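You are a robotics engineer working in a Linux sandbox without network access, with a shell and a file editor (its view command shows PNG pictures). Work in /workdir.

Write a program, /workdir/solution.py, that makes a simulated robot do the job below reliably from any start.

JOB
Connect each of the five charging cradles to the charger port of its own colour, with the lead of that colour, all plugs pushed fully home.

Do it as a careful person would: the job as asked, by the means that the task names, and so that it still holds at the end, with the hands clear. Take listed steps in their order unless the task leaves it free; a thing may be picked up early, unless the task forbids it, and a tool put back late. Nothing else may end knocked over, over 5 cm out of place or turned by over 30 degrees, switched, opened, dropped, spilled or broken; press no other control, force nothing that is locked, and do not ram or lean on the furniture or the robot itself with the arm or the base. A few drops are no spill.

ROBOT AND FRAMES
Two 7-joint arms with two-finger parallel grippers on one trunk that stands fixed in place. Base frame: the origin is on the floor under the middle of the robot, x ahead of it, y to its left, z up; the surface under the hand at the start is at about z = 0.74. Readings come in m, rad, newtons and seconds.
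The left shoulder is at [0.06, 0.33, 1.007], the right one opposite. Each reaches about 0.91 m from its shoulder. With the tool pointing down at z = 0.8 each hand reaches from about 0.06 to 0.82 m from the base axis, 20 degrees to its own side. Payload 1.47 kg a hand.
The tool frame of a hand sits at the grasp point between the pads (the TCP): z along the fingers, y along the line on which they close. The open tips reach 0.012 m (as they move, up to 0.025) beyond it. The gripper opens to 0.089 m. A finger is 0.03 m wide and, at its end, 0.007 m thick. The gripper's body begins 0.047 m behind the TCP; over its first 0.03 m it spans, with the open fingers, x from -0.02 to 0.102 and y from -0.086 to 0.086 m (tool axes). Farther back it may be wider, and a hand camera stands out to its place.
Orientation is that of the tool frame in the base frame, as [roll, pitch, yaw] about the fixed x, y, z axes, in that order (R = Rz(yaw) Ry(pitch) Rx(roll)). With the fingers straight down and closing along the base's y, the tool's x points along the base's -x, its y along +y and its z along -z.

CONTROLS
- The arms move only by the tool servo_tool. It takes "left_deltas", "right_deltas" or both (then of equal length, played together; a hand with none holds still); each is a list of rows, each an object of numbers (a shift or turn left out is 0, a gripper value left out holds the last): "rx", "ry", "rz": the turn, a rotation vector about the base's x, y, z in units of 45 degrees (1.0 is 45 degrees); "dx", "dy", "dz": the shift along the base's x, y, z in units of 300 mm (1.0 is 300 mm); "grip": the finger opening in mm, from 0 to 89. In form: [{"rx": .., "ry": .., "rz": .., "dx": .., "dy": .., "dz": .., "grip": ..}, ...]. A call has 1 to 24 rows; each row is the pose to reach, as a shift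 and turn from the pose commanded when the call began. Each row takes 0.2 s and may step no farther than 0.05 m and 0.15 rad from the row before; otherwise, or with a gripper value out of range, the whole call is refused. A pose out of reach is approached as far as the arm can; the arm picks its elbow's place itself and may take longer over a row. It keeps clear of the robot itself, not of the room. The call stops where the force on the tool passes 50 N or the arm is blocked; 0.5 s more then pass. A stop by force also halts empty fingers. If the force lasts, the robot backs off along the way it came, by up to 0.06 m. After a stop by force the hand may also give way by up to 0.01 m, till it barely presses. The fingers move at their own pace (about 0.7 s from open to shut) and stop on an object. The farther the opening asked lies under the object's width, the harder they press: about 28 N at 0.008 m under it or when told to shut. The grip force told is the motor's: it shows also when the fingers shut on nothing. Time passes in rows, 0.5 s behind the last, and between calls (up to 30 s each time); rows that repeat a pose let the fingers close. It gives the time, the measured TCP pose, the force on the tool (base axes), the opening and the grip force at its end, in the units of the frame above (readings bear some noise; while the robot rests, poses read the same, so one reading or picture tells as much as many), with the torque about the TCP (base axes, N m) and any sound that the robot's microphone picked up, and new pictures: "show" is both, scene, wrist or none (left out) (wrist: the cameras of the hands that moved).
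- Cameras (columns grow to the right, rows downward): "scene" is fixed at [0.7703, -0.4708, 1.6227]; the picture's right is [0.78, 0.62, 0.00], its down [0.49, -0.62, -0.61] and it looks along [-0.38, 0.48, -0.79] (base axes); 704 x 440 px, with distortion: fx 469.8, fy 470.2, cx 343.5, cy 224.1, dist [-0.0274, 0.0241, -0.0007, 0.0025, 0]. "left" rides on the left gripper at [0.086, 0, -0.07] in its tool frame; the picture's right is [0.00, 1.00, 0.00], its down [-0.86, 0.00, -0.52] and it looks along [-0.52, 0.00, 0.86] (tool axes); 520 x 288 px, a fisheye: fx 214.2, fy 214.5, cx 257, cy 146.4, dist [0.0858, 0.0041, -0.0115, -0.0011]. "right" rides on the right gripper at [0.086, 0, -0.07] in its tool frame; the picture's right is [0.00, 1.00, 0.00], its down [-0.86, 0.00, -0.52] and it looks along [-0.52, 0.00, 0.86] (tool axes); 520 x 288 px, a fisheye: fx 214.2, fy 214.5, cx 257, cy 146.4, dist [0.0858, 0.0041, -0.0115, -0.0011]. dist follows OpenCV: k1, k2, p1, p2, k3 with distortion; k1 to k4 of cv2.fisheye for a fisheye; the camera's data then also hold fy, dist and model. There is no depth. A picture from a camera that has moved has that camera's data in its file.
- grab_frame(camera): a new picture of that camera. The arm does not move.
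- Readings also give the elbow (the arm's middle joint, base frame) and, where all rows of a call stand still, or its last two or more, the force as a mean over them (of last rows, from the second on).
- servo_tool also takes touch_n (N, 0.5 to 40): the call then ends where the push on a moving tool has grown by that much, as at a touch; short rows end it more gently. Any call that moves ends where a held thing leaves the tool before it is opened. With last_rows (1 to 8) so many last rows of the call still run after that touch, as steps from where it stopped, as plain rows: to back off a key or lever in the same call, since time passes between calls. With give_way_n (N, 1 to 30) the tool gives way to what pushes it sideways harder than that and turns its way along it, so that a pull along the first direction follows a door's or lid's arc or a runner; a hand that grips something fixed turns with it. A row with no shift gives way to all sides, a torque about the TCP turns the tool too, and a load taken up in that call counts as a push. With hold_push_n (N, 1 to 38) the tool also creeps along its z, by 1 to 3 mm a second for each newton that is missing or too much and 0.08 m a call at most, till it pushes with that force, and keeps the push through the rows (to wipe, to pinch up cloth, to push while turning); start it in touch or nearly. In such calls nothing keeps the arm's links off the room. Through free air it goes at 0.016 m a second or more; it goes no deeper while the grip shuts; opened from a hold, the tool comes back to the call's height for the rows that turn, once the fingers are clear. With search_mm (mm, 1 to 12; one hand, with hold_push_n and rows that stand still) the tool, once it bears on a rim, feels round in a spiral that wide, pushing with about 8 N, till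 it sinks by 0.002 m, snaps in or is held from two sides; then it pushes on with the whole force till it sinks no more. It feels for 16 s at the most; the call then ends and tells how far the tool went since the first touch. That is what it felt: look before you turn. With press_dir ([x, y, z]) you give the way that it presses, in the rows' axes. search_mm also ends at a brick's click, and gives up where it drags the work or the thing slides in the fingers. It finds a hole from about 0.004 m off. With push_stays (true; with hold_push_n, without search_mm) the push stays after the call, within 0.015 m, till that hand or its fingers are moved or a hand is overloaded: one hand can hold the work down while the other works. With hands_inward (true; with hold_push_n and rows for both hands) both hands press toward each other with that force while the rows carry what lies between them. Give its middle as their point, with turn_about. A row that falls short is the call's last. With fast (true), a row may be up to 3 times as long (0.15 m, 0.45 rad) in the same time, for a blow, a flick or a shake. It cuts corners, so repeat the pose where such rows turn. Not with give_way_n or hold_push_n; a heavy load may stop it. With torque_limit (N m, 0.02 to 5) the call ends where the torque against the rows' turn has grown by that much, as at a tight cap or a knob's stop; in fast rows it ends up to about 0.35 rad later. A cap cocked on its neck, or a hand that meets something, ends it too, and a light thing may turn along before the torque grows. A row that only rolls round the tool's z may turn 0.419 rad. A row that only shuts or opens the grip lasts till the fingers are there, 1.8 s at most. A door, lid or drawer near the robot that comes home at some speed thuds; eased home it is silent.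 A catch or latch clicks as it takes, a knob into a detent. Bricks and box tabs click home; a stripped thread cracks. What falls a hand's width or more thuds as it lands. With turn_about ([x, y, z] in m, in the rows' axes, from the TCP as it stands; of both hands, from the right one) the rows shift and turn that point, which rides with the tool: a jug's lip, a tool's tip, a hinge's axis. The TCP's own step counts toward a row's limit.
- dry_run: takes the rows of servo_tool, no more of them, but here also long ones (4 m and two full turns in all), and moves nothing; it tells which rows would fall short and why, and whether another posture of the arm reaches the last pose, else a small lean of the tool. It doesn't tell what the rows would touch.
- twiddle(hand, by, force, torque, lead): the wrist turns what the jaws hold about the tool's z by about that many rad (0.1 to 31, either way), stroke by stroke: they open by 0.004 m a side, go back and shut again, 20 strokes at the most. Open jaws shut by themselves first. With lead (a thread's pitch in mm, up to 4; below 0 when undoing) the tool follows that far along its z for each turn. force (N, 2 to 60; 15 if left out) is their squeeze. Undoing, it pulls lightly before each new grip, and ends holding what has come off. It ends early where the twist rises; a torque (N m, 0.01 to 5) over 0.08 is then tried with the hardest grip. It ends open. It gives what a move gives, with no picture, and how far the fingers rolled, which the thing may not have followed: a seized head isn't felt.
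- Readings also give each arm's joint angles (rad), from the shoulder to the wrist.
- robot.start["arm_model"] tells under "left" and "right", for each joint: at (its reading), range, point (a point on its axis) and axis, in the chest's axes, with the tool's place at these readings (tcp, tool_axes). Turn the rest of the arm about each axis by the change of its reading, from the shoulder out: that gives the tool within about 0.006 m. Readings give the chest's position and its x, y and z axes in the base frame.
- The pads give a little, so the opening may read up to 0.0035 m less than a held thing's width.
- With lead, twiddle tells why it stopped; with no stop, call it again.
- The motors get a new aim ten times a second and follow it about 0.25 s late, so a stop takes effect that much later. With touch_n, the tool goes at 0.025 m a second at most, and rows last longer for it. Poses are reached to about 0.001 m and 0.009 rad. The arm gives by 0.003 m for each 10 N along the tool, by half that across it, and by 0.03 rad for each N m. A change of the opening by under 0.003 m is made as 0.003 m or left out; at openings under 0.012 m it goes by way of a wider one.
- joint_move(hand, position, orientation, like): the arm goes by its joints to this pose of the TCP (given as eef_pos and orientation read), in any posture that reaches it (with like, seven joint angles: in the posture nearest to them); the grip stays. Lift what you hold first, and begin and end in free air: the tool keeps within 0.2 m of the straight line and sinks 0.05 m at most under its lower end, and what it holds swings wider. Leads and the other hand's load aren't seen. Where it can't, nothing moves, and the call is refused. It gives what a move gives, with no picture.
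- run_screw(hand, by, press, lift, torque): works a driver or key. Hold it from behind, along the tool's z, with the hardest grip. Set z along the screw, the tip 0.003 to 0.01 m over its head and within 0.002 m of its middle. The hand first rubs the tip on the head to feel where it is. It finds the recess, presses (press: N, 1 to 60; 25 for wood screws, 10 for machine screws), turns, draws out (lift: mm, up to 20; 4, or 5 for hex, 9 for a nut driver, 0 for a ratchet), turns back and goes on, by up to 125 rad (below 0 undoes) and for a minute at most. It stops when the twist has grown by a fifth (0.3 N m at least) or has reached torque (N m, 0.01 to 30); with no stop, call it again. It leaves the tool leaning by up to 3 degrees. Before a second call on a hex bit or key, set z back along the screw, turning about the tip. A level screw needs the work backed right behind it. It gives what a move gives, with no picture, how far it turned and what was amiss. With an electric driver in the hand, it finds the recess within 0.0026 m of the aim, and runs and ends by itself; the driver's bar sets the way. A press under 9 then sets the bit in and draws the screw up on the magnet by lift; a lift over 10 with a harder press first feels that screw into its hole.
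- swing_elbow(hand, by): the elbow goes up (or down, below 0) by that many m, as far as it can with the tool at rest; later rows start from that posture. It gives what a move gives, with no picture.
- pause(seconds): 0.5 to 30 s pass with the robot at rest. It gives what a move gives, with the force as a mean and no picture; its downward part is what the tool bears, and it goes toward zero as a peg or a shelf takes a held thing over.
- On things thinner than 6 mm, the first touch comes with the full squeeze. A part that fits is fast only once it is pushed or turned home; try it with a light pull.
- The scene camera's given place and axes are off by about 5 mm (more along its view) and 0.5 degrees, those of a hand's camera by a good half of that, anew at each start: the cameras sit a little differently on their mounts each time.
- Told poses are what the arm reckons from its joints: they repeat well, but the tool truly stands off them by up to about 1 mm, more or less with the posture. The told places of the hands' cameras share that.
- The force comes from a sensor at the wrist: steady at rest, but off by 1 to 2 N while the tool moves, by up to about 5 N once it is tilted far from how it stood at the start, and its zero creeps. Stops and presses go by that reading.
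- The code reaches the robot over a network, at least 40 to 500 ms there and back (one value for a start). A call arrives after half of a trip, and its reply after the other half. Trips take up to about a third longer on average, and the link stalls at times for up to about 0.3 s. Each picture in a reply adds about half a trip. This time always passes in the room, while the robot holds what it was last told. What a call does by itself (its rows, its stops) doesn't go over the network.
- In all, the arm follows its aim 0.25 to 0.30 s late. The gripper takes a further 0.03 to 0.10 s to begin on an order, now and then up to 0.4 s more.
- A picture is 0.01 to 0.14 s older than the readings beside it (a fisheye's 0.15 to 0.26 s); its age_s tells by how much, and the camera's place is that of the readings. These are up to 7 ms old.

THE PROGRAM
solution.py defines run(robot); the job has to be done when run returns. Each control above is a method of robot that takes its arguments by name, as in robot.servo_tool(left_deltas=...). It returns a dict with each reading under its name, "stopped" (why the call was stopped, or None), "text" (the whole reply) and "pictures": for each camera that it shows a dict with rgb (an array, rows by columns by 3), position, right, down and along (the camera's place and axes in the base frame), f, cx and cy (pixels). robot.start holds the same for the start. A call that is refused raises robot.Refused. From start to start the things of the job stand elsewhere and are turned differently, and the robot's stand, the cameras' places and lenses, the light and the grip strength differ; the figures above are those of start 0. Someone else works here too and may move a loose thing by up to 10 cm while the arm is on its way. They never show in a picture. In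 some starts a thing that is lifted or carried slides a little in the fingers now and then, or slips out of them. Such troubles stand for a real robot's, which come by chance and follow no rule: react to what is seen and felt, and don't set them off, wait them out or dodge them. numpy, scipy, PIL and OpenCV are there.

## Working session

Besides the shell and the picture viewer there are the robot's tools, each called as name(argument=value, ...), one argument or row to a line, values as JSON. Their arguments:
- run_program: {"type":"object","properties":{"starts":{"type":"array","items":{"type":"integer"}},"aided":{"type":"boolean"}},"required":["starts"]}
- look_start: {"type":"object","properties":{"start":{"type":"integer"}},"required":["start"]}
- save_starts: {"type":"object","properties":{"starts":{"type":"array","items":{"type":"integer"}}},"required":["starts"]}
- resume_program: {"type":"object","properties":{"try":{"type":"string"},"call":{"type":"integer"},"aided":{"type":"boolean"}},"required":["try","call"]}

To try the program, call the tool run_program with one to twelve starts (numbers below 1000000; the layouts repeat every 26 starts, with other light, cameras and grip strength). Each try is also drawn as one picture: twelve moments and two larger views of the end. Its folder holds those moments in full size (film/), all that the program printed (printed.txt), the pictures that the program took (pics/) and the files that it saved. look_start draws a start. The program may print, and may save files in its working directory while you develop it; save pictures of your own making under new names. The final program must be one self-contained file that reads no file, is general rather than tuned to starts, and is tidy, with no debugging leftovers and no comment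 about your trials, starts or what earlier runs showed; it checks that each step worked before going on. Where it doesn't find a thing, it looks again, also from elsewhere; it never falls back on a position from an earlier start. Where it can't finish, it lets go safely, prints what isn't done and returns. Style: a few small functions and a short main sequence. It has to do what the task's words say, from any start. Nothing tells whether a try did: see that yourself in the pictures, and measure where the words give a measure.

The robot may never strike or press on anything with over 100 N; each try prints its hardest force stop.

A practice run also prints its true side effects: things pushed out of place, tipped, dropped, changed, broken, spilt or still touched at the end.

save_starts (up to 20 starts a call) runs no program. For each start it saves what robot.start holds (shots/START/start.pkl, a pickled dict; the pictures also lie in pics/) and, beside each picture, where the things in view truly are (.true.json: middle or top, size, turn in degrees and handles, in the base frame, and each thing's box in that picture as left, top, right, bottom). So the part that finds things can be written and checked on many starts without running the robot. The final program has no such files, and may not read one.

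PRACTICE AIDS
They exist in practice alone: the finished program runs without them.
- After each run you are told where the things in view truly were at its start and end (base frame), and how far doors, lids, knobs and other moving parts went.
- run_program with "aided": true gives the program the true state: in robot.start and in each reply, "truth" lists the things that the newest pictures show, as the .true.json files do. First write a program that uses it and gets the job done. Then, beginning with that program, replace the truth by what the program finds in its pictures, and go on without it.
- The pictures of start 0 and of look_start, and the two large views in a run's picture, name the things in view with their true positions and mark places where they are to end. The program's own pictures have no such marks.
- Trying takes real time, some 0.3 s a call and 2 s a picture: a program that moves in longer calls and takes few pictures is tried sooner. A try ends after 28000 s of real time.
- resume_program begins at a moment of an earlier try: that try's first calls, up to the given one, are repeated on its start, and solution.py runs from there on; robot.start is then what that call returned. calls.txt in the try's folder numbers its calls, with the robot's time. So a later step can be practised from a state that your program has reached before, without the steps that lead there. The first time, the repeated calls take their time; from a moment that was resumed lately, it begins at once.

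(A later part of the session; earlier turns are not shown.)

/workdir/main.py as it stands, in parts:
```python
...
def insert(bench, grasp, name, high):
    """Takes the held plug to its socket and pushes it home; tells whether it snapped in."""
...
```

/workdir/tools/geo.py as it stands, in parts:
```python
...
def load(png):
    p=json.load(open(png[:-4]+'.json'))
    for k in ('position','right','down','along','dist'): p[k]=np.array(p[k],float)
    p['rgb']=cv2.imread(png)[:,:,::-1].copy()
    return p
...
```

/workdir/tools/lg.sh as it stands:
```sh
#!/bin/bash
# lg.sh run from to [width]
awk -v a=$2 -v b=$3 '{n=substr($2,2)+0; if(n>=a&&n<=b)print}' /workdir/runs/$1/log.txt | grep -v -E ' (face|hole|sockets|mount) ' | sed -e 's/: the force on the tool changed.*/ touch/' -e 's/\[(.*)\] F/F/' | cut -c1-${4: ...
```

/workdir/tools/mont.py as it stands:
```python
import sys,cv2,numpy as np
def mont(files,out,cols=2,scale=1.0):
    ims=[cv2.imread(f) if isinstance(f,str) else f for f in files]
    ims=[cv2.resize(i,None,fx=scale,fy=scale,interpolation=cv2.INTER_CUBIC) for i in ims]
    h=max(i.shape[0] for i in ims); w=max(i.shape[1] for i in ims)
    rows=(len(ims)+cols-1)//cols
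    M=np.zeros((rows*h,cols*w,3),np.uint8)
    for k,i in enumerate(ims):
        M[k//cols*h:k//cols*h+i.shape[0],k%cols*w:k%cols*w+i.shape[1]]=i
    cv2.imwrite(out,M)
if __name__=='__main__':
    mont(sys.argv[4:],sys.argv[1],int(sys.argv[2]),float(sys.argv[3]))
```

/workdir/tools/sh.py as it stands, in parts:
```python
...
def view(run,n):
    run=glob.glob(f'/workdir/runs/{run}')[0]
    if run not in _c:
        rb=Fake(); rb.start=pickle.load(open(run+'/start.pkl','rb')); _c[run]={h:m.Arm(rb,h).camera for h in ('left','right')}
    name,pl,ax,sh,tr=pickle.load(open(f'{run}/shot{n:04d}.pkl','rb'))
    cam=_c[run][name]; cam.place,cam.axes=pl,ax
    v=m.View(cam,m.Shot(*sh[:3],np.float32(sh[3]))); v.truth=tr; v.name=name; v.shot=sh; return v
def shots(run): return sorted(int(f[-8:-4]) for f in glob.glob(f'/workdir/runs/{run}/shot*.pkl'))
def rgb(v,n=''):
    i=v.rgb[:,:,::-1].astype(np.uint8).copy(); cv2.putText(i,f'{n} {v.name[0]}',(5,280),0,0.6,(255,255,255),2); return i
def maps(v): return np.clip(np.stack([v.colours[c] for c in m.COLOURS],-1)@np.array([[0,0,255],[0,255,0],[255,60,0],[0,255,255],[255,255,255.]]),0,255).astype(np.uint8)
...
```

run_program(
  starts=[0,1,2,3,4,6,7,9],
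  aided=true,
)

```text
start 0: the program ran to its end; ended at 755 s after 515 calls; force stops 0; side effects: none; picture: runs/012_start0/film.png
truly, at the start (base frame, m): red lead middle [0.391, 0.233, 0.744]; red plug middle [0.507, 0.182, 0.746], turned -125.0 degrees; red plug middle [0.478, 0.143, 0.746], turned -124.0 degrees; blue lead middle [0.447, -0.294, 0.742]; blue plug middle [0.549, -0.221, 0.746], turned -65.0 degrees; blue plug middle [0.569, -0.265, 0.746], turned -65.0 degrees; green lead middle [0.435, 0.146, 0.743]; green plug middle [0.56, 0.125, 0.746], turned -109.0 degrees; green plug middle [0.54, 0.083, 0.746], turned -112.0 degrees; yellow lead middle [0.372, 0.307, 0.743]; yellow plug middle [0.472, 0.385, 0.746], turned -62.0 degrees; yellow plug middle [0.492, 0.341, 0.746], turned -65.0 degrees; black lead middle [0.474, 0.069, 0.743]; black plug middle [0.589, 0.021, 0.746], turned -122.0 degrees; black plug middle [0.563, -0.02, 0.746], turned -123.0 degrees; electric corkscrew middle [0.756, 0.21, 0.824], turned -90.0 degrees
truly, at the end (base frame, m): red lead middle [0.561, 0.244, 0.757]; red plug middle [0.65, 0.4, 0.776], turned -90.0 degrees; red plug middle [0.65, 0.086, 0.776], turned -91.0 degrees; blue lead middle [0.554, 0.158, 0.759]; blue plug middle [0.65, 0.305, 0.776], turned -90.0 degrees; blue plug middle [0.65, 0.014, 0.776], turned -90.0 degrees; green lead middle [0.544, 0.098, 0.753]; green plug middle [0.65, 0.21, 0.776], turned -90.0 degrees; green plug middle [0.65, -0.022, 0.776], turned -90.0 degrees; yellow lead middle [0.542, 0.008, 0.757]; yellow plug middle [0.65, 0.122, 0.776], turned -90.0 degrees; yellow plug middle [0.65, -0.11, 0.776], turned -90.0 degrees; black lead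 middle [0.547, -0.075, 0.755]; black plug middle [0.649, 0.05, 0.775], turned -90.0 degrees; black plug middle [0.65, -0.205, 0.776], turned -90.0 degrees; nutmeg grinder middle [0.756, 0.305, 0.818], turned -90.0 degrees
clock 755 wall 563 calls 515

start 1: the program ran to its end; ended at 814 s after 564 calls; force stops 0; side effects: none; picture: runs/012_start1/film.png
truly, at the start (base frame, m): red lead middle [0.329, 0.044, 0.742]; red plug middle [0.454, 0.059, 0.746], turned -94.0 degrees; red plug middle [0.45, 0.011, 0.746], turned -94.0 degrees; blue lead middle [0.345, -0.292, 0.742]; blue plug middle [0.458, -0.237, 0.746], turned -75.0 degrees; blue plug middle [0.47, -0.284, 0.746], turned -75.0 degrees; green lead middle [0.424, -0.01, 0.743]; green plug middle [0.517, -0.01, 0.746], turned -65.0 degrees; green plug middle [0.538, -0.053, 0.746], turned -65.0 degrees; yellow lead middle [0.45, 0.189, 0.742]; yellow plug middle [0.554, 0.26, 0.746], turned -67.0 degrees; yellow plug middle [0.573, 0.216, 0.746], turned -67.0 degrees; black lead middle [0.335, -0.12, 0.742]; black plug middle [0.458, -0.099, 0.746], turned -91.0 degrees; black plug middle [0.457, -0.147, 0.746], turned -91.0 degrees; electric corkscrew middle [0.706, 0.16, 0.824], turned -90.0 degrees
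truly, at the end (base frame, m): red lead middle [0.525, 0.17, 0.762]; red plug middle [0.6, 0.35, 0.776], turned -89.0 degrees; red plug middle [0.6, 0.036, 0.776], turned -90.0 degrees; blue lead middle [0.504, 0.107, 0.76]; blue plug middle [0.6, 0.255, 0.776], turned -90.0 degrees; blue plug middle [0.6, -0.036, 0.776], turned -90.0 degrees; green lead middle [0.505, 0.07, 0.752]; green plug middle [0.6, 0.16, 0.776], turned -90.0 degrees; green plug middle [0.6, -0.072, 0.776], turned -90.0 degrees; yellow lead middle [0.53, 0.0, 0.763]; yellow plug middle [0.598, 0.072, 0.776], turned -90.0 degrees; yellow plug middle [0.6, -0.16, 0.776], turned -82.0 degrees; black lead middle [0.496, -0.127, 0.755]; black plug middle [0.6, 0.0, 0.776], turned -90.0 degrees; black plug middle [0.598, -0.255, 0.775], turned -90.0 degrees; nutmeg grinder middle [0.706, 0.255, 0.818], turned -90.0 degrees
clock 813 wall 571 calls 564

start 2: the program ran to its end; ended at 1589 s after 961 calls; force stops 0; side effects: none; picture: runs/012_start2/film.png
truly, at the start (base frame, m): red lead middle [0.546, 0.199, 0.742]; red plug middle [0.669, 0.224, 0.746], turned -90.0 degrees; red plug middle [0.67, 0.176, 0.746], turned -90.0 degrees; blue lead middle [0.515, -0.33, 0.742]; blue plug middle [0.616, -0.256, 0.746], turned -65.0 degrees; blue plug middle [0.637, -0.299, 0.746], turned -65.0 degrees; green lead middle [0.485, 0.024, 0.743]; green plug middle [0.609, 0.067, 0.746], turned -79.0 degrees; green plug middle [0.601, 0.027, 0.746], turned -81.0 degrees; yellow lead middle [0.488, 0.392, 0.742]; yellow plug middle [0.612, 0.415, 0.746], turned -91.0 degrees; yellow plug middle [0.611, 0.367, 0.746], turned -91.0 degrees; black lead middle [0.504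, -0.029, 0.743]; black plug middle [0.624, -0.085, 0.746], turned -122.0 degrees; black plug middle [0.583, -0.117, 0.746], turned -118.0 degrees; candle lighter middle [0.806, -0.11, 0.832], turned -90.0 degrees
truly, at the end (base frame, m): red lead middle [0.572, 0.256, 0.76]; red plug middle [0.552, 0.154, 0.748], turned -30.0 degrees; red plug middle [0.533, 0.367, 0.749], turned -49.0 degrees; blue lead middle [0.602, 0.155, 0.761]; blue plug middle [0.7, 0.304, 0.776], turned -88.0 degrees; blue plug middle [0.7, 0.014, 0.776], turned -91.0 degrees; green lead middle [0.599, 0.105, 0.751]; green plug middle [0.699, 0.21, 0.775], turned -90.0 degrees; green plug middle [0.7, -0.022, 0.776], turned -92.0 degrees; yellow lead middle [0.593, 0.009, 0.756]; yellow plug middle [0.7, 0.122, 0.776], turned -90.0 degrees; yellow plug middle [0.7, -0.11, 0.776], turned -90.0 degrees; black lead middle [0.597, -0.078, 0.755]; black plug middle [0.7, 0.05, 0.776], turned -90.0 degrees; black plug middle [0.7, -0.205, 0.776], turned -90.0 degrees; nutmeg grinder middle [0.806, 0.305, 0.818], turned -90.0 degrees
not done: the red cradle is not plugged in
not done: the red port is not plugged in
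clock 1589 wall 1054 calls 961

start 3: the program ran to its end; ended at 1855 s after 1441 calls; force stops 0; side effects: none; picture: runs/012_start3/film.png
truly, at the start (base frame, m): red lead middle [0.487, 0.16, 0.742]; red plug middle [0.606, 0.202, 0.746], turned -82.0 degrees; red plug middle [0.612, 0.154, 0.746], turned -82.0 degrees; blue lead middle [0.37, -0.234, 0.743]; blue plug middle [0.489, -0.221, 0.746], turned -103.0 degrees; blue plug middle [0.494, -0.264, 0.746], turned -89.0 degrees; green lead middle [0.427, 0.038, 0.742]; green plug middle [0.545, 0.081, 0.746], turned -81.0 degrees; green plug middle [0.552, 0.033, 0.746], turned -81.0 degrees; yellow lead middle [0.392, 0.341, 0.742]; yellow plug middle [0.513, 0.309, 0.746], turned -116.0 degrees; yellow plug middle [0.493, 0.266, 0.746], turned -116.0 degrees; black lead middle [0.49, -0.208, 0.742]; black plug middle [0.592, -0.141, 0.746], turned -75.0 degrees; black plug middle [0.616, -0.184, 0.746], turned -66.0 degrees; nutmeg grinder middle [0.756, 0.305, 0.818], turned -90.0 degrees
truly, at the end (base frame, m): red lead middle [0.534, 0.097, 0.751]; red plug middle [0.65, 0.086, 0.776], turned -90.0 degrees; red plug middle [0.647, 0.152, 0.746], turned -61.0 degrees; blue lead middle [0.587, 0.14, 0.775]; blue plug middle [0.65, 0.305, 0.776], turned 110.0 degrees; blue plug middle [0.65, 0.014, 0.776], turned -90.0 degrees; green lead middle [0.547, 0.103, 0.754]; green plug middle [0.644, 0.21, 0.772], turned -91.0 degrees; green plug middle [0.65, -0.022, 0.776], turned -90.0 degrees; yellow lead middle [0.479, 0.071, 0.75]; yellow plug middle [0.648, 0.121, 0.776], turned -88.0 degrees; yellow plug middle [0.445, -0.09, 0.746], turned -179.0 degrees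; black lead middle [0.584, -0.034, 0.776]; black plug middle [0.648, -0.204, 0.776], turned 86.0 degrees; black plug middle [0.65, 0.05, 0.776], turned -149.0 degrees; nutmeg grinder middle [0.756, 0.305, 0.818], turned -90.0 degrees
not done: the red cradle is not plugged in
clock 1855 wall 1391 calls 1441

start 4: the program ran to its end; ended at 686 s after 527 calls; force stops 0; side effects: none; picture: runs/012_start4/film.png
truly, at the start (base frame, m): red lead middle [0.419, 0.093, 0.742]; red plug middle [0.541, 0.064, 0.746], turned -115.0 degrees; red plug middle [0.521, 0.02, 0.746], turned -115.0 degrees; blue lead middle [0.508, -0.378, 0.742]; blue plug middle [0.63, -0.41, 0.746], turned -116.0 degrees; blue plug middle [0.609, -0.454, 0.746], turned -116.0 degrees; green lead middle [0.424, -0.02, 0.742]; green plug middle [0.539, -0.069, 0.746], turned -124.0 degrees; green plug middle [0.513, -0.109, 0.746], turned -124.0 degrees; yellow lead middle [0.383, 0.221, 0.742]; yellow plug middle [0.497, 0.273, 0.746], turned -76.0 degrees; yellow plug middle [0.509, 0.227, 0.746], turned -76.0 degrees; black lead middle [0.318, -0.196, 0.742]; black plug middle [0.417, -0.119, 0.746], turned -63.0 degrees; black plug middle [0.438, -0.162, 0.746], turned -63.0 degrees; candle lighter middle [0.706, -0.21, 0.832], turned -90.0 degrees
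truly, at the end (base frame, m): red lead middle [0.533, 0.131, 0.76]; red plug middle [0.6, 0.3, 0.776], turned -89.0 degrees; red plug middle [0.599, -0.014, 0.775], turned -89.0 degrees; blue lead middle [0.508, -0.378, 0.742]; blue plug middle [0.63, -0.41, 0.746], turned -116.0 degrees; blue plug middle [0.609, -0.454, 0.746], turned -116.0 degrees; green lead middle [0.533, 0.033, 0.76]; green plug middle [0.6, 0.11, 0.776], turned -91.0 degrees; green plug middle [0.599, -0.122, 0.776], turned -91.0 degrees; yellow lead middle [0.492, -0.092, 0.758]; yellow plug middle [0.6, 0.022, 0.776], turned -90.0 degrees; yellow plug middle [0.6, -0.21, 0.776], turned -90.0 degrees; black lead middle [0.504, -0.187, 0.757]; black plug middle [0.6, -0.05, 0.776], turned -91.0 degrees; black plug middle [0.6, -0.305, 0.776], turned -90.0 degrees; nutmeg grinder middle [0.706, 0.205, 0.818], turned -90.0 degrees
not done: the blue cradle is not plugged in
not done: the blue port is not plugged in
clock 686 wall 480 calls 527

start 6: the program ran to its end; ended at 997 s after 728 calls; force stops 0; side effects: none; picture: runs/012_start6/film.png
truly, at the start (base frame, m): red lead middle [0.422, 0.244, 0.742]; red plug middle [0.547, 0.26, 0.746], turned -94.0 degrees; red plug middle [0.544, 0.212, 0.746], turned -94.0 degrees; blue lead middle [0.539, -0.198, 0.742]; blue plug middle [0.655, -0.245, 0.746], turned -123.0 degrees; blue plug middle [0.629, -0.286, 0.746], turned -123.0 degrees; green lead middle [0.461, 0.083, 0.742]; green plug middle [0.586, 0.073, 0.746], turned -105.0 degrees; green plug middle [0.573, 0.027, 0.746], turned -105.0 degrees; yellow lead middle [0.35, 0.377, 0.741]; yellow plug middle [0.476, 0.378, 0.746], turned -101.0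 degrees; yellow plug middle [0.467, 0.331, 0.746], turned -101.0 degrees; black lead middle [0.455, -0.011, 0.742]; black plug middle [0.573, -0.051, 0.746], turned -120.0 degrees; black plug middle [0.549, -0.093, 0.746], turned -120.0 degrees; nutmeg grinder middle [0.756, 0.355, 0.818], turned -90.0 degrees
truly, at the end (base frame, m): red lead middle [0.567, 0.296, 0.755]; red plug middle [0.65, 0.45, 0.776], turned -90.0 degrees; red plug middle [0.649, 0.135, 0.776], turned -87.0 degrees; blue lead middle [0.539, -0.198, 0.742]; blue plug middle [0.655, -0.245, 0.746], turned -123.0 degrees; blue plug middle [0.629, -0.286, 0.746], turned -123.0 degrees; green lead middle [0.569, 0.14, 0.76]; green plug middle [0.648, 0.028, 0.776], turned 79.0 degrees; green plug middle [0.649, 0.26, 0.776], turned -90.0 degrees; yellow lead middle [0.543, 0.064, 0.758]; yellow plug middle [0.65, 0.172, 0.776], turned -90.0 degrees; yellow plug middle [0.65, -0.06, 0.776], turned -90.0 degrees; black lead middle [0.54, 0.001, 0.753]; black plug middle [0.603, 0.147, 0.746], turned -67.0 degrees; black plug middle [0.649, -0.154, 0.776], turned -92.0 degrees; electric corkscrew middle [0.756, 0.26, 0.824], turned -90.0 degrees
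not done: the blue cradle is not plugged in
not done: the blue port is not plugged in
clock 996 wall 688 calls 728

start 7: the program ran to its end; ended at 1301 s after 845 calls; force stops 0; side effects: none; picture: runs/012_start7/film.png
truly, at the start (base frame, m): red lead middle [0.526, 0.052, 0.742]; red plug middle [0.651, 0.047, 0.746], turned -103.0 degrees; red plug middle [0.64, 0.0, 0.746], turned -103.0 degrees; blue lead middle [0.506, -0.311, 0.742]; blue plug middle [0.632, -0.32, 0.746], turned -105.0 degrees; blue plug middle [0.619, -0.366, 0.746], turned -105.0 degrees; green lead middle [0.519, -0.095, 0.742]; green plug middle [0.634, -0.144, 0.746], turned -124.0 degrees; green plug middle [0.607, -0.184, 0.746], turned -124.0 degrees; yellow lead middle [0.382, 0.167, 0.74]; yellow plug middle [0.503, 0.2, 0.746], turned -86.0 degrees; yellow plug middle [0.506, 0.152, 0.746], turned -86.0 degrees; black lead middle [0.511, -0.243, 0.742]; black plug middle [0.636, -0.234, 0.746], turned -97.0 degrees; black plug middle [0.631, -0.282, 0.746], turned -97.0 degrees
truly, at the end (base frame, m): red lead middle [0.556, 0.115, 0.752]; red plug middle [0.696, 0.249, 0.776], turned -88.0 degrees; red plug middle [0.551, -0.086, 0.746], turned -156.0 degrees; blue lead middle [0.629, -0.022, 0.771]; blue plug middle [0.7, 0.154, 0.776], turned -90.0 degrees; blue plug middle [0.699, -0.136, 0.776], turned -90.0 degrees; green lead middle [0.652, -0.094, 0.765]; green plug middle [0.7, 0.06, 0.776], turned -87.0 degrees; green plug middle [0.702, -0.271, 0.748], turned -169.0 degrees; yellow lead middle [0.599, -0.121, 0.758]; yellow plug middle [0.7, -0.028, 0.776], turned -90.0 degrees; yellow plug middle [0.699, -0.26, 0.776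], turned -91.0 degrees; black lead middle [0.626, -0.201, 0.767]; black plug middle [0.699, -0.1, 0.775], turned -89.0 degrees; black plug middle [0.7, -0.354, 0.776], turned -92.0 degrees; candle lighter middle [0.806, -0.26, 0.832], turned -90.0 degrees
not done: the green port is not plugged in
clock 1300 wall 884 calls 845

start 9: the program ran to its end; ended at 1223 s after 755 calls; force stops 0; side effects: none; picture: runs/012_start9/film.png
truly, at the start (base frame, m): red lead middle [0.495, 0.179, 0.742]; red plug middle [0.601, 0.246, 0.746], turned -68.0 degrees; red plug middle [0.619, 0.202, 0.746], turned -72.0 degrees; blue lead middle [0.521, -0.267, 0.742]; blue plug middle [0.646, -0.255, 0.746], turned -95.0 degrees; blue plug middle [0.642, -0.303, 0.746], turned -95.0 degrees; green lead middle [0.534, 0.1, 0.743]; green plug middle [0.65, 0.053, 0.746], turned -121.0 degrees; green plug middle [0.625, 0.012, 0.746], turned -121.0 degrees; yellow lead middle [0.534, 0.437, 0.742]; yellow plug middle [0.654, 0.473, 0.746], turned -84.0 degrees; yellow plug middle [0.659, 0.425, 0.746], turned -84.0 degrees; black lead middle [0.502, -0.118, 0.742]; black plug middle [0.62, -0.077, 0.746], turned -82.0 degrees; black plug middle [0.627, -0.125, 0.746], turned -82.0 degrees
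truly, at the end (base frame, m): red lead middle [0.618, 0.371, 0.748]; red plug middle [0.696, 0.45, 0.775], turned -90.0 degrees; red plug middle [0.516, 0.397, 0.746], turned 113.0 degrees; blue lead middle [0.621, 0.196, 0.76]; blue plug middle [0.7, 0.355, 0.776], turned -90.0 degrees; blue plug middle [0.7, 0.064, 0.776], turned -74.0 degrees; green lead middle [0.618, 0.131, 0.757]; green plug middle [0.7, 0.26, 0.776], turned -89.0 degrees; green plug middle [0.7, 0.028, 0.776], turned -90.0 degrees; yellow lead middle [0.57, 0.255, 0.749]; yellow plug middle [0.7, 0.172, 0.776], turned -90.0 degrees; yellow plug middle [0.502, 0.157, 0.746], turned -167.0 degrees; black lead middle [0.64, 0.022, 0.757]; black plug middle [0.699, 0.101, 0.776], turned -92.0 degrees; black plug middle [0.699, -0.154, 0.776], turned -93.0 degrees; electric corkscrew middle [0.806, 0.26, 0.824], turned -90.0 degrees
not done: the yellow cradle is not plugged in
clock 1223 wall 734 calls 755
```

```bash
cd /workdir && python tools/res.py 012
```

```text
012_start0 clock 755 wall 563 calls 515 | eeeeee kC#100:ip0S kP#132:ip0S gC#168:ip0S gP#200:ip0S rC#233:ip0S rP#267:ip0S yC#300:ip0L yP#324:ip0S yC#363:ip0S bC#396:ip0L bP#420:ip0S bC#458:ip0S
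012_start1 clock 813 wall 571 calls 564 | eeeeeeeeeeee kC#129:ip0S kP#164:ip0S gC#199:ip0S gP#230:ip0xS rC#277:ip2S rP#313:ip0S yC#348:ip0L yP#372:ip0S yC#405:ip0S bC#443:ip0L bP#469:ip0S bC#504:ip0S
012_start2 not done: the red cradle is not plugged in; not done: the red port is not plugged in; clock 1589 wall 1054 calls 961 | e kP#78:ip0S kC#114:ip0S gC#147:ip0S gP#181:ip0S rC#218:iip0(w21) rC#236:ip3L rP#263:ip0L rP#289:eeiee rP#309:eeiee rP#330:eeiee yC#350:ip0L yP#374:ip0S yC#408:eeiee yC#428:eeiee yC#448:eeiee yC#468:eeip3(w7)L yC#502:ip0S bC#538:ip0L bP#564:ip0S bC#603:ip0S rC#635:ip3(w7)L rP#661:ip0(w17) rP#680:ip1xxxxxxxL rC#787:ip0L rC#826:ip0xxxxxxxL rP#917:ip2(w3)
012_start3 not done: the red cradle is not plugged in; clock 1855 wall 1391 calls 1441 | eeee kP#96:ip0eeexeeeeexeeexeexeexeeeeeexxeeeeL kP#269:ip3(w8)L kP#294:ip0eeeeeeeexeeeexeeeeeeeexeeeexeexeeeeeeeexeeeexeeL kP#496:ip0S kC#529:ip0S gC#564:ip0S gP#598:ip0S rP#651:iiip3(w18) rP#692:ip3(w18) rC#727:ip3(w18) rP#762:ip3(w18) yC#778:ip0L yP#802:ip0S yC#838:ip0S bC#875:ip1!cL bC#901:ip1!cL bC#930:ip1!cL<pop> bC#956:ip0!cL rC#999:ip3(w18) rC#1034:ip3(w17) rC#1069:ip3(w6)L rP#1112:ip0S rC#1148:i rC#1159:i bP#1170:ip0S bC#1205:ip0xxxxxxxL bC#1301:ip0xxxxxxxL bC#1389:ip0S
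012_start4 not done: the blue cradle is not plugged in; not done: the blue port is not plugged in; clock 686 wall 480 calls 527 | eeeeee kC#103:ip0S kP#134:ip0S gC#169:ip2S gP#204:ip0S rC#238:ip0S rP#274:ip0S yC#306:ip0L yP#330:ip0S yC#363:ip0S bP#443:i bP#472:i
012_start6 not done: the blue cradle is not plugged in; not done: the blue port is not plugged in; clock 996 wall 688 calls 728 | eeee kP#87:ip0S kC#119:ip0S gC#152:ip0!c!cL gC#178:ip0(w22) gC#199:ip1!c!c<pop>L gC#228:ip0(w24) rC#255:ip0xxS rP#308:ip0S yC#343:ip0L yP#369:ip0S yC#405:ip0S bC#444:i bC#460:i bC#476:i bC#492:i gC#502:ip1(w20) gC#518:ip2(w2) gC#539:ip3(w8)eeL gC#568:ip0S gP#606:ip0S bC#647:i bC#663:i bC#679:i bC#695:i
012_start7 not done: the green port is not plugged in; clock 1300 wall 884 calls 845 | e kP#82:ip0S kC#120:ip0S gC#151:eeiee gC#171:eeiee gC#205:ip2(w0) gC#226:ip3(w7)L rC#255:ip0S rP#290:ip0S yC#322:ip0(w20) yC#340:ip1!cL<pop> yC#366:ip0L yP#390:ip0S yC#421:ip0S bC#459:ip0L bP#483:ip0S bC#521:ip0(w17) bC#540:ip1(w17) bC#565:ip2(w2) bC#587:ip3(w8)L bC#615:ip0S gP#670:ip3(w7)!cL gC#711:ip0eeL gC#756:ip0See
012_start9 not done: the yellow cradle is not plugged in; clock 1223 wall 734 calls 755 |  kP#75:ip0xS kC#116:ip0S gC#149:ip0S gP#185:ip0xxL gP#242:ip0S rC#275:ip0S rP#306:ip0S yC#347:ip0!cL<pop> yC#389:ip0L yP#421:ip0S yC#456:eeiee yC#475:eeiee yC#494:eeiee bC#514:iip0L bP#541:ip0eeL bC#573:ip0S bP#611:ip0S yC#647:eeiee yC#667:eeiee yC#689:eeiee yC#708:eeieeee
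```

```bash
cd /workdir && tools/lg.sh 012_start2 289 300 260; echo; tools/lg.sh 012_start3 96 130 230 | head -14; echo; tools/lg.sh 012_start0 0 100 260 | head -8; echo; tools/lg.sh 012_start9 456 470 260
```

```text
 453.1 #289 plugs red ['(0.4997 -0.0187 -83d q0.88)', '(0.6779 0.1668 14d q0.86)', '(0.5184 0.1071 17d q0.58)'] | TRUE (0.5020 -0.0228 0.747 -81d t87) (0.6820 0.1691 0.746 23d t90)
 453.1 #289 MOVE ('red', 'port') (0.4997 -0.0187 -83d q0.88) -0.014 True
 462.0 #291    left hand out of reach, approached as far as the arm can: row 11 (row 11: joint 7 at its end (1 is at the shoulder); short by 0.005 m and 0.017 rad)
 463.2 #292    left hand out of reach, approached as far as the arm can: row 1
 463.2 #292 elbow left [0.3461, 0.4121, 1.006] [0.3461, 0.4111, 1.0071]
 465.0 #293    left hand out of reach, approached as far as the arm can: row 1 (row 1: joint 7 at its end (1 is at the shoulder); short by 0.014 m and 0.07 rad)
 466.2 #294    left hand out of reach, approached as far as the arm can: row 1
 466.2 #294 elbow left [0.3461, 0.4111, 1.0071] [0.346, 0.4129, 1.0149]
 467.2 #295    left hand out of reach, approached as far as the arm can: row 1 (row 1: joint 7 at its end (1 is at the shoulder); short by 0.013 m and 0.07 rad)
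 468.6 #297 inspect left ['(0.5019 -0.0214 -81d q0.91)'] | TRUE (0.5020 -0.0228 0.747 -81d t87) (0.6820 0.1691 0.746 23d t90)
 468.6 #297 tactic 0 0 0
 468.6 #297 tactic 1 0 0
 468.6 #297 tactic 2 0 0
 468.6 #297 tactic 3 0 0
 468.6 #297 tactic 4 0 0
 468.6 #297 tactic 5 0 0
 471.0 #298    left hand out of reach, approached as far as the arm can: row 1 (row 1: joint 7 at its end (1 is at the shoulder); short by 0.029 m and 0.105 rad)
 472.2 #299    left hand out of reach, approached as far as the arm can: row 1
 472.2 #299 elbow left [0.3469, 0.4101, 1.005] [0.346, 0.412, 1.011]
 473.3 #300    left hand out of reach, approached as far as the arm can: row 1 (row 1: joint 7 at its end (1 is at the shoulder); short by 0.029 m and 0.105 rad)

  97.4 #96 plugs black ['(0.6268 -0.1806 23d q0.88)', '(0.6033 -0.1395 15d q0.88)'] | TRUE (0.6046 -0.1376 0.746 15d t90) (0.6279 -0.1787 0.746 24d t90)
  97.4 #96 MOVE ('black', 'port') (0.6033 -0.1395 15d q0.88) -0.166 True
 101.2 #99 inspect right ['(0.6274 -0.1797 23d q0.88)', '(0.6041 -0.1393 15d q0.82)'] | TRUE (0.6046 -0.1376 0.746 15d t90) (0.6279 -0.1787 0.746 24d t90)
 101.2 #99 tactic 0 0 0
 101.2 #99 tactic 1 0 0
 101.2 #99 tactic 2 0 0
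 101.2 #99 tactic 3 0 0
 101.2 #99 tactic 4 0 0
 101.2 #99 tactic 5 0 0
 112.1 #107 pick 0 right tilt 6.0 yaw 15.0 flip False off [ 0.3  0.3 -0.5] w 0.012 F [ 0.3 -0.3 -0.2] | INHAND [1.1 0.1 0.5] dyaw 0 tilt 90 [ 0.6056 -0.1386  0.746 ]
 126.2 #111 carry True [0.5861 0.0493 0.8458] w 0.012 F [ 0.2 -0.9 -0.2] | INHAND [ 1.4 -0.4  0.9] dyaw -0 tilt 90 [0.608 0.049 0.822]
 129.1 #112    right hand out of reach, approached as far as the arm can: row 2 (row 2: joint 1 at its end (1 is at the shoulder); short by 0.006 m and 0.0 rad)
 130.0 #113    right hand out of reach, approached as far as the arm can: row 1
 130.0 #113 elbow right [0.355, -0.3011, 1.031] [0.3548, -0.301, 1.0359]

  58.7 #51    left hand out of reach, approached as far as the arm can: row 3 (row 3: joint 1 at its end (1 is at the shoulder); short by 0.031 m and 0.105 rad)
  59.8 #52    left hand out of reach, approached as far as the arm can: row 1
  59.8 #52 elbow left [0.356, 0.3018, 1.0249] [0.3551, 0.301, 1.031]
  61.4 #53    left hand out of reach, approached as far as the arm can: row 1 (row 1: joint 1 at its end (1 is at the shoulder); short by 0.03 m and 0.105 rad)
  62.4 #54    left hand out of reach, approached as far as the arm can: row 1
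  62.4 #54 elbow left [0.356, 0.3011, 1.0248] [0.356, 0.3011, 1.0248]
  63.3 #55    left hand out of reach, approached as far as the arm can: row 1 (row 1: joint 1 at its end (1 is at the shoulder); short by 0.03 m and 0.087 rad)
  66.0 #58    left hand out of reach, approached as far as the arm can: row 2 (row 2: joint 1 at its end (1 is at the shoulder); short by 0.02 m and 0.0 rad)

 735.4 #456 plugs yellow ['(0.5070 0.1432 -77d q0.85)'] | TRUE (0.7130 0.1720 0.776 0d t91) (0.5051 0.1404 0.746 -76d t90)
 735.4 #456 MOVE ('yellow', 'cradle') (0.5070 0.1432 -77d q0.85) 0.055 True
 740.4 #458    right hand out of reach, approached as far as the arm can: row 8 (row 8: joint 1 at its end (1 is at the shoulder); short by 0.017 m and 0.087 rad)
 741.5 #459    right hand out of reach, approached as far as the arm can: row 1
 741.5 #459 elbow right [0.34, -0.2999, 1.1021] [0.3401, -0.3009, 1.1021]
 742.5 #460    right hand out of reach, approached as far as the arm can: row 1 (row 1: joint 1 at its end (1 is at the shoulder); short by 0.022 m and 0.105 rad)
 743.7 #461    right hand out of reach, approached as far as the arm can: row 1
 743.7 #461 elbow right [0.3401, -0.3009, 1.1021] [0.3401, -0.3009, 1.1021]
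 744.7 #462    right hand out of reach, approached as far as the arm can: row 1 (row 1: joint 1 at its end (1 is at the shoulder); short by 0.022 m and 0.105 rad)
 746.1 #464 inspect right ['(0.5058 0.1407 -76d q0.90)'] | TRUE (0.7130 0.1720 0.776 0d t91) (0.5051 0.1404 0.746 -76d t90)
 746.1 #464 tactic 0 0 0
 746.1 #464 tactic 1 0 0
 746.1 #464 tactic 2 0 0
 746.1 #464 tactic 3 0 0
 746.1 #464 tactic 4 0 0
 746.1 #464 tactic 5 0 0
 748.7 #465    right hand out of reach, approached as far as the arm can: row 1 (row 1: joint 1 at its end (1 is at the shoulder); short by 0.021 m and 0.105 rad)
 749.9 #466    right hand out of reach, approached as far as the arm can: row 1
 749.9 #466 elbow right [0.34, -0.2999, 1.1021] [0.34, -0.2999, 1.1021]
 750.9 #467    right hand out of reach, approached as far as the arm can: row 1 (row 1: joint 1 at its end (1 is at the shoulder); short by 0.022 m and 0.105 rad)
 752.1 #468    right hand out of reach, approached as far as the arm can: row 1
 752.1 #468 elbow right [0.34, -0.2999, 1.1021] [0.34, -0.2999, 1.1021]
 753.2 #469    right hand out of reach, approached as far as the arm can: row 1 (row 1: joint 1 at its end (1 is at the shoulder); short by 0.022 m and 0.105 rad)
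```

```bash
cd /workdir && python - <<'E'
import pickle,numpy as np
s=pickle.load(open('runs/012_start0/start.pkl','rb'))
for h in ('left','right'):
    M=s['arm_model'][h]
    print(h,{k:v for k,v in M.items() if k!='joints'} if isinstance(M,dict) else M)
    for j in M['joints']: print('  ',j)
print(s['text'][-700:])
E
cat tools/geo.py | head -40
```

```text
left {'at': [0.66165, -0.29025, -0.38921, 2.19004, -0.11572, 1.22295, -2.81417], 'range': [[-3.05433, 3.05433], [-2.02458, 2.05949], [-3.05433, 3.05433], [-0.05236, 3.15905], [-3.05433, 3.05433], [-1.65806, 3.10669], [-3.05433, 3.05433]], 'point': [[0.06, 0.33, 0.0], [0.06, 0.33, 0.0], [-0.0061, 0.3815, 0.2808], [0.0428, 0.3686, 0.2946], [0.3755, 0.2653, 0.2504], [0.3755, 0.2653, 0.2504], [0.4475, 0.2409, 0.1534]], 'axis': [[0.0, 0.0, -1.0], [0.6144, 0.789, 0.0], [0.2258, -0.1758, -0.9582], [0.2816, 0.9534, -0.1086], [-0.8905, 0.3018, 0.3406], [0.321, 0.9471, 0.0], [-0.0003, 0.0001, 1.0]], 'slides': [False, False, False, False, False, False, False], 'tcp': [0.4476, 0.2409, 0.0036], 'tool_axes': [[-1.0, -0.0007, -0.0003], [-0.0007, 1.0, -0.0001], [0.0003, -0.0001, -1.0]]}
import numpy as np, cv2, json, pickle
def load(png):
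    p=json.load(open(png[:-4]+'.json'))
    for k in ('position','right','down','along','dist'): p[k]=np.array(p[k],float)
    p['rgb']=cv2.imread(png)[:,:,::-1].copy()
    return p
def axes(p): return np.array([p['right'],p['down'],p['along']])
def project(p,X):
    X=np.asarray(X,float); c=(X-p['position'])@axes(p).T
    k=p['dist']
    if p['model']=='fisheye':
        r=np.hypot(c[...,0],c[...,1])+1e-12; t=np.arctan2(r,c[...,2]); t2=t*t
        d=t*(1+t2*(k[0]+t2*(k[1]+t2*(k[2]+t2*k[3]))))/r
        x,y=c[...,0]*d,c[...,1]*d
    else:
        a,b=c[...,0]/c[...,2],c[...,1]/c[...,2]; r2=a*a+b*b; g=1+r2*(k[0]+r2*(k[1]+r2*k[4]))
        x=a*g+2*k[2]*a*b+k[3]*(r2+2*a*a); y=b*g+k[2]*(r2+2*b*b)+2*k[3]*a*b
    return np.stack([p['f']*x+p['cx'],p['fy']*y+p['cy']],-1)
def ray(p,uv):
    uv=np.asarray(uv,float); x=(uv[...,0]-p['cx'])/p['f']; y=(uv[...,1]-p['cy'])/p['fy']; k=p['dist']
    d=np.hypot(x,y)+1e-12; t=d.copy()
    for _ in range(12):
        t2=t*t; t=d/(1+t2*(k[0]+t2*(k[1]+t2*(k[2]+t2*k[3]))))
    c=np.stack([np.sin(t)*x/d,np.sin(t)*y/d,np.cos(t)],-1)
    return c@axes(p)
def tri(obs):
    A=np.zeros((3,3));b=np.zeros(3)
    for p,uv in obs:
        d=ray(p,uv);M=np.eye(3)-np.outer(d,d);A+=M;b+=M@p['position']
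    return np.linalg.solve(A,b)
def onplane(p,uv,axis,val):
    d=ray(p,uv); return p['position']+d*((val-p['position'][axis])/d[...,axis])[...,None]
def warp(p,G):
    uv=project(p,G).astype(np.float32)
    return cv2.remap(p['rgb'],uv[...,0],uv[...,1],cv2.INTER_CUBIC)Traceback (most recent call last):
  File "<stdin>", line 6, in <module>
KeyError: 'joints'
```

```bash
cd /workdir && python - <<'E'
import pickle,numpy as np
s=pickle.load(open('runs/012_start0/start.pkl','rb'))
print(s['arm_model']['right']); print([k for k in s]); print(s['chest position'] if 'chest position' in s else None)
E
head -c 600 runs/012_start3/calls.txt
```

```text
{'at': [0.72641, -0.1323, -0.21345, 1.97624, -0.02897, 1.29416, -2.61869], 'range': [[-3.05433, 3.05433], [-2.02458, 2.05949], [-3.05433, 3.05433], [-0.05236, 3.15905], [-3.05433, 3.05433], [-1.65806, 3.10669], [-3.05433, 3.05433]], 'point': [[0.06, -0.33, 0.0], [0.06, -0.33, 0.0], [0.0311, -0.3557, 0.2904], [0.0765, -0.3302, 0.2972], [0.3815, -0.1571, 0.2784], [0.3815, -0.1571, 0.2784], [0.4474, -0.1192, 0.1814]], 'axis': [[0.0, 0.0, 1.0], [-0.6642, 0.7476, 0.0], [-0.0986, -0.0876, 0.9913], [-0.4921, 0.8701, 0.0279], [0.8337, 0.4802, -0.2726], [-0.4991, 0.8665, 0.0], [0.0005, 0.0003, -1.0]], 'slides': [False, False, False, False, False, False, False], 'tcp': [0.4475, -0.1191, 0.0316], 'tool_axes': [[-1.0, 0.0002, -0.0005], [0.0002, 1.0, 0.0003], [0.0005, 0.0003, -1.0]]}
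['stopped', 'text', 'clock', 'left_eef_pos', 'left_orientation', 'left_force', 'left_ft_torque', 'left_width', 'left_gripper_force', 'left_joint angles', 'left_elbow', 'right_eef_pos', 'right_orientation', 'right_force', 'right_ft_torque', 'right_width', 'right_gripper_force', 'right_joint angles', 'right_elbow', 'chest position', 'chest axes', 'truth', 'pictures', 'arm_model']
[-0.0001, -0.0004, 1.0069]
1 1.9 s servo_tool
2 3.0 s pause
3 3.1 s grab_frame
4 4.7 s servo_tool
5 5.9 s pause
6 6.0 s grab_frame
7 8.2 s servo_tool
8 9.4 s pause
9 9.4 s grab_frame
10 11.1 s servo_tool
11 12.2 s pause
12 12.3 s grab_frame
13 15.0 s servo_tool
14 16.2 s pause
15 16.2 s grab_frame
16 17.9 s servo_tool
17 19.0 s pause
18 19.1 s grab_frame
19 21.3 s servo_tool
20 22.6 s pause
21 22.7 s grab_frame
22 24.3 s servo_tool
23 25.5 s pause
24 25.5 s grab_frame
25 29.1 s servo_tool
26 30.3 s pause
27 30.3 s grab_frame
28 31.7 s servo_tool
29 32.8 s pause
30 32.9 s grab_frame
31 34.3 s servo_tool
32 35.4 s pause
3
```

```bash
cd /workdir && L() { tools/lg.sh $1 $2 $3 ${4:-200} | grep -v -E ' tactic | plugs '; }; L 012_start9 347 388; echo; L 012_start7 322 366; echo; L 012_start6 152 226
```

```text
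 549.8 #347 MOVE ('yellow', 'cradle') (0.6795 0.4255 0d q0.66) 0.13 False
 553.3 #350 inspect left ['(0.6755 0.4255 0d q0.70)'] | TRUE (0.6669 0.4744 0.746 6d t90) (0.6719 0.4264 0.746 6d t90)
 562.6 #356 pick 0 left tilt 0.0 yaw 0.0 flip False off [0.3 0.8 0.5] w 0.0119 F [0.4 1.  3.4] | INHAND [-4.9 -0.4 -0.5] dyaw -0 tilt 92 [0.671 0.426 0.746]
 562.6 #356 spot (array([0.51742244, 0.16122429, 0.746     ]), -0.6000000000000001)
 574.7 #358   STOP stopped in row 5 (left hand) touch
 574.7 #359 carry False [0.5644 0.2841 0.8436] w 0.0119 F [ 3.8  0.  -1.4] | INHAND [-5.5 -0.1 -0.2] dyaw 0 tilt 92 [0.5763 0.2798 0.82  ]
 579.1 #361 lay [0.5631 0.2847 0.7704] w 0.0119 F [ 3.1 -0.5  0.7] | INHAND [-4.9 -0.8 -0.1] dyaw -1 tilt 92 [0.5752 0.2796 0.747 ]
 585.0 #365    heard: pop

 468.5 #322 MOVE ('yellow', 'cradle') (0.5874 0.1013 0d q0.72) -0.068 False
 472.8 #325 inspect left ['(0.5884 0.1023 0d q0.80)'] | TRUE (0.5160 0.2005 0.746 2d t90) (0.5830 0.1015 0.746 -2d t90)
 481.0 #329   STOP stopped in row 5 (left hand) touch
 482.8 #331 pick 0 left tilt 0.0 yaw 0.0 flip False off [ 0.  -0.1  4.2] w 0.0204 F [-0.4 -0.3  1.9] | INHAND [-4.4 -0.7 -4.2] dyaw -2 tilt 91 [0.584  0.1015 0.746 ]
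 493.0 #340 MOVE ('yellow', 'cradle') (0.5894 0.1014 0d q0.71) -0.068 False
 497.1 #343 inspect left ['(0.5894 0.1014 0d q0.76)'] | TRUE (0.5160 0.2005 0.746 2d t90) (0.5850 0.1005 0.746 -2d t90)
 509.6 #351 pick 1 left tilt 0.0 yaw 0.0 flip False off [-1.1  0.5 -1.2] w 0.012 F [-0.4  0.1  0.2] | INHAND [-1.2 -0.9  1.2] dyaw -0 tilt 90 [0.587 0.101 0.746]
 509.6 #351 spot (array([0.53200778, 0.00242051, 0.746     ]), -0.4835869154889425)
 516.8 #354   STOP stopped in row 1 (left hand) touch
 516.8 #355 carry False [0.5658 0.0925 0.8433] w 0.012 F [ 2.3  1.5 -0.5] | INHAND [-1.9 -0.4  1.1] dyaw -0 tilt 91 [0.582  0.0911 0.821 ]
 520.7 #357 lay [0.5639 0.0917 0.7712] w 0.012 F [0.7 0.4 0.3] | INHAND [-0.8 -0.4  1.1] dyaw 0 tilt 90 [0.581  0.0903 0.749 ]
 526.9 #361    heard: pop
 531.7 #366 MOVE ('yellow', 'cradle') (0.5784 0.0899 0d q0.82) -0.068 False

 187.4 #152 MOVE ('green', 'cradle') (0.5931 0.0723 -17d q0.69) 0.068 True
 193.5 #156 inspect left ['(0.5988 0.0700 -16d q0.86)', '(0.5977 0.0703 -16d q0.80)'] | TRUE (0.5986 0.0696 0.746 -15d t90) (0.5856 0.0236 0.746 -15d t90)
 202.7 #162 pick 0 left tilt 0.0 yaw -16.0 flip False off [0.8 0.9 1.3] w 0.0119 F [3.1 1.9 3.1] | INHAND [ 1.1 -0.5 -0.3] dyaw 1 tilt 92 [0.5996 0.0706 0.747 ]
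 206.8 #163   STOP stopped in row 2 (left hand) touch
 206.8 #164 carry False [0.5822 0.0768 0.8391] w 0.0119 F [ 2.8  0.9 -1.8] | INHAND [ 1.1 -0.1 -0.8] dyaw 1 tilt 92 [0.6006 0.0716 0.815 ]
 206.8 #164 spot (array([0.49013949, 0.16402156, 0.746     ]), 0.3417434213146797)
 209.3 #166   STOP stopped in row 1 (left hand) touch
 209.3 #167 carry False [0.5763 0.084  0.8425] w 0.0119 F [ 5.5  1.1 -3. ] | INHAND [ 1.6 -0.5  0.1] dyaw -0 tilt 93 [0.5957 0.0791 0.819 ]
 213.3 #168   STOP stopped in row 8 (left hand) touch
 213.3 #169 lay [0.575  0.0838 0.7745] w 0.0119 F [1.9 0.4 1.5] | INHAND [ 1.  -0.4 -0. ] dyaw -0 tilt 93 [0.5937 0.0791 0.751 ]
 224.2 #178 MOVE ('green', 'cradle') (0.5921 0.0783 -19d q0.69) 0.068 True
 231.0 #182 inspect left ['(0.5952 0.0774 -17d q0.87)', '(0.5941 0.0777 -17d q0.82)'] | TRUE (0.5945 0.0774 0.746 -16d t90) (0.5855 0.0234 0.746 -16d t90)
 241.4 #188   STOP stopped in row 5 (left hand) touch
 242.3 #190 pick 0 left tilt 0.0 yaw -17.0 flip False off [ 0.5 -0.   9.1] w 0.0221 F [0.9 0.4 2.5] | INHAND [-0.3  0.2 -9. ] dyaw -1 tilt 90 [0.5944 0.078  0.746 ]
 252.9 #199 MOVE ('green', 'cradle') (0.5899 0.0815 -18d q0.72) 0.068 True
 258.2 #203 inspect left ['(0.5951 0.0777 -18d q0.86)', '(0.5944 0.0779 -18d q0.83)'] | TRUE (0.5944 0.0780 0.746 -18d t90) (0.5854 0.0232 0.746 -17d t90)
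 271.5 #211 pick 1 left tilt 0.0 yaw -18.0 flip False off [-0.5  0.3  0.3] w 0.0119 F [ 0.1 -0.1  0.4] | INHAND [ 0.5 -0.1 -0.3] dyaw 0 tilt 90 [0.5944 0.078  0.746 ]
 278.3 #213   STOP stopped in row 2 (left hand) touch
 278.3 #214 carry False [0.5803 0.131  0.8429] w 0.0119 F [ 2.1 -2.3 -1.6] | INHAND [ 0.8 -0.8  0.5] dyaw -1 tilt 90 [0.5986 0.1259 0.82  ]
 278.3 #214 spot (array([0.50816678, 0.16394401, 0.746     ]), 0.3348923316115)
 280.6 #216   STOP stopped in row 1 (left hand) touch
 280.6 #217 carry False [0.5768 0.1304 0.8438] w 0.0119 F [ 4.4 -3.8 -3. ] | INHAND [ 1.1 -0.2 -0.4] dyaw -0 tilt 90 [0.5957 0.1263 0.82  ]
 284.8 #218   STOP stopped in row 8 (left hand) touch
 284.8 #218    heard: pop
 284.8 #219 lay [0.5759 0.1333 0.7721] w 0.0119 F [-0.1  0.   0.4] | INHAND [1.3 0.  0.1] dyaw 0 tilt 90 [0.5947 0.1293 0.749 ]
```

```bash
cd /workdir && ls runs/012_start9/shot03[4-9]* runs/012_start7/shot03[2-6]* runs/012_start6/shot0[12][05-9]* | xargs -n1 basename | tr '\n' ' '; cat > tools/sh2.py <<'E'
import sys; sys.path.insert(0,'/workdir/tools')
from sh import *
# sh2.py cols run:n ...   (run like 12_9)
o=[]
for a in sys.argv[2:]:
    r,n=a.split(':'); k,s=r.split('_'); run='%03d_start%s'%(int(k),s); S=shots(run)
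    for q in n.split(','):
        k=min(S,key=lambda s:abs(s-int(q.rstrip('m')))); v=view(run,k); o.append(rgb(v,f'{r}:{k}'))
        if q.endswith('m'): o.append(maps(v))
mont(o,'/workdir/v/a.png',int(sys.argv[1]),{'1':2.5,'2':1.5,'3':1.15,'4':0.9}[sys.argv[1]])
E
python tools/sh2.py 3 12_9:344,347,352 12_7:322,326,344 12_6:152,156,182
```

```text
shot0152.pkl shot0156.pkl shot0175.pkl shot0178.pkl shot0182.pkl shot0196.pkl shot0199.pkl shot0203.pkl shot0252.pkl shot0255.pkl shot0258.pkl shot0322.pkl shot0325.pkl shot0337.pkl shot0340.pkl shot0343.pkl shot0363.pkl shot0366.pkl shot0369.pkl shot0341.pkl shot0344.pkl shot0347.pkl shot0350.pkl shot0367.pkl shot0370.pkl shot0373.pkl shot0376.pkl shot0379.pkl shot0383.pkl shot0386.pkl shot0389.pkl shot0392.pkl 
```

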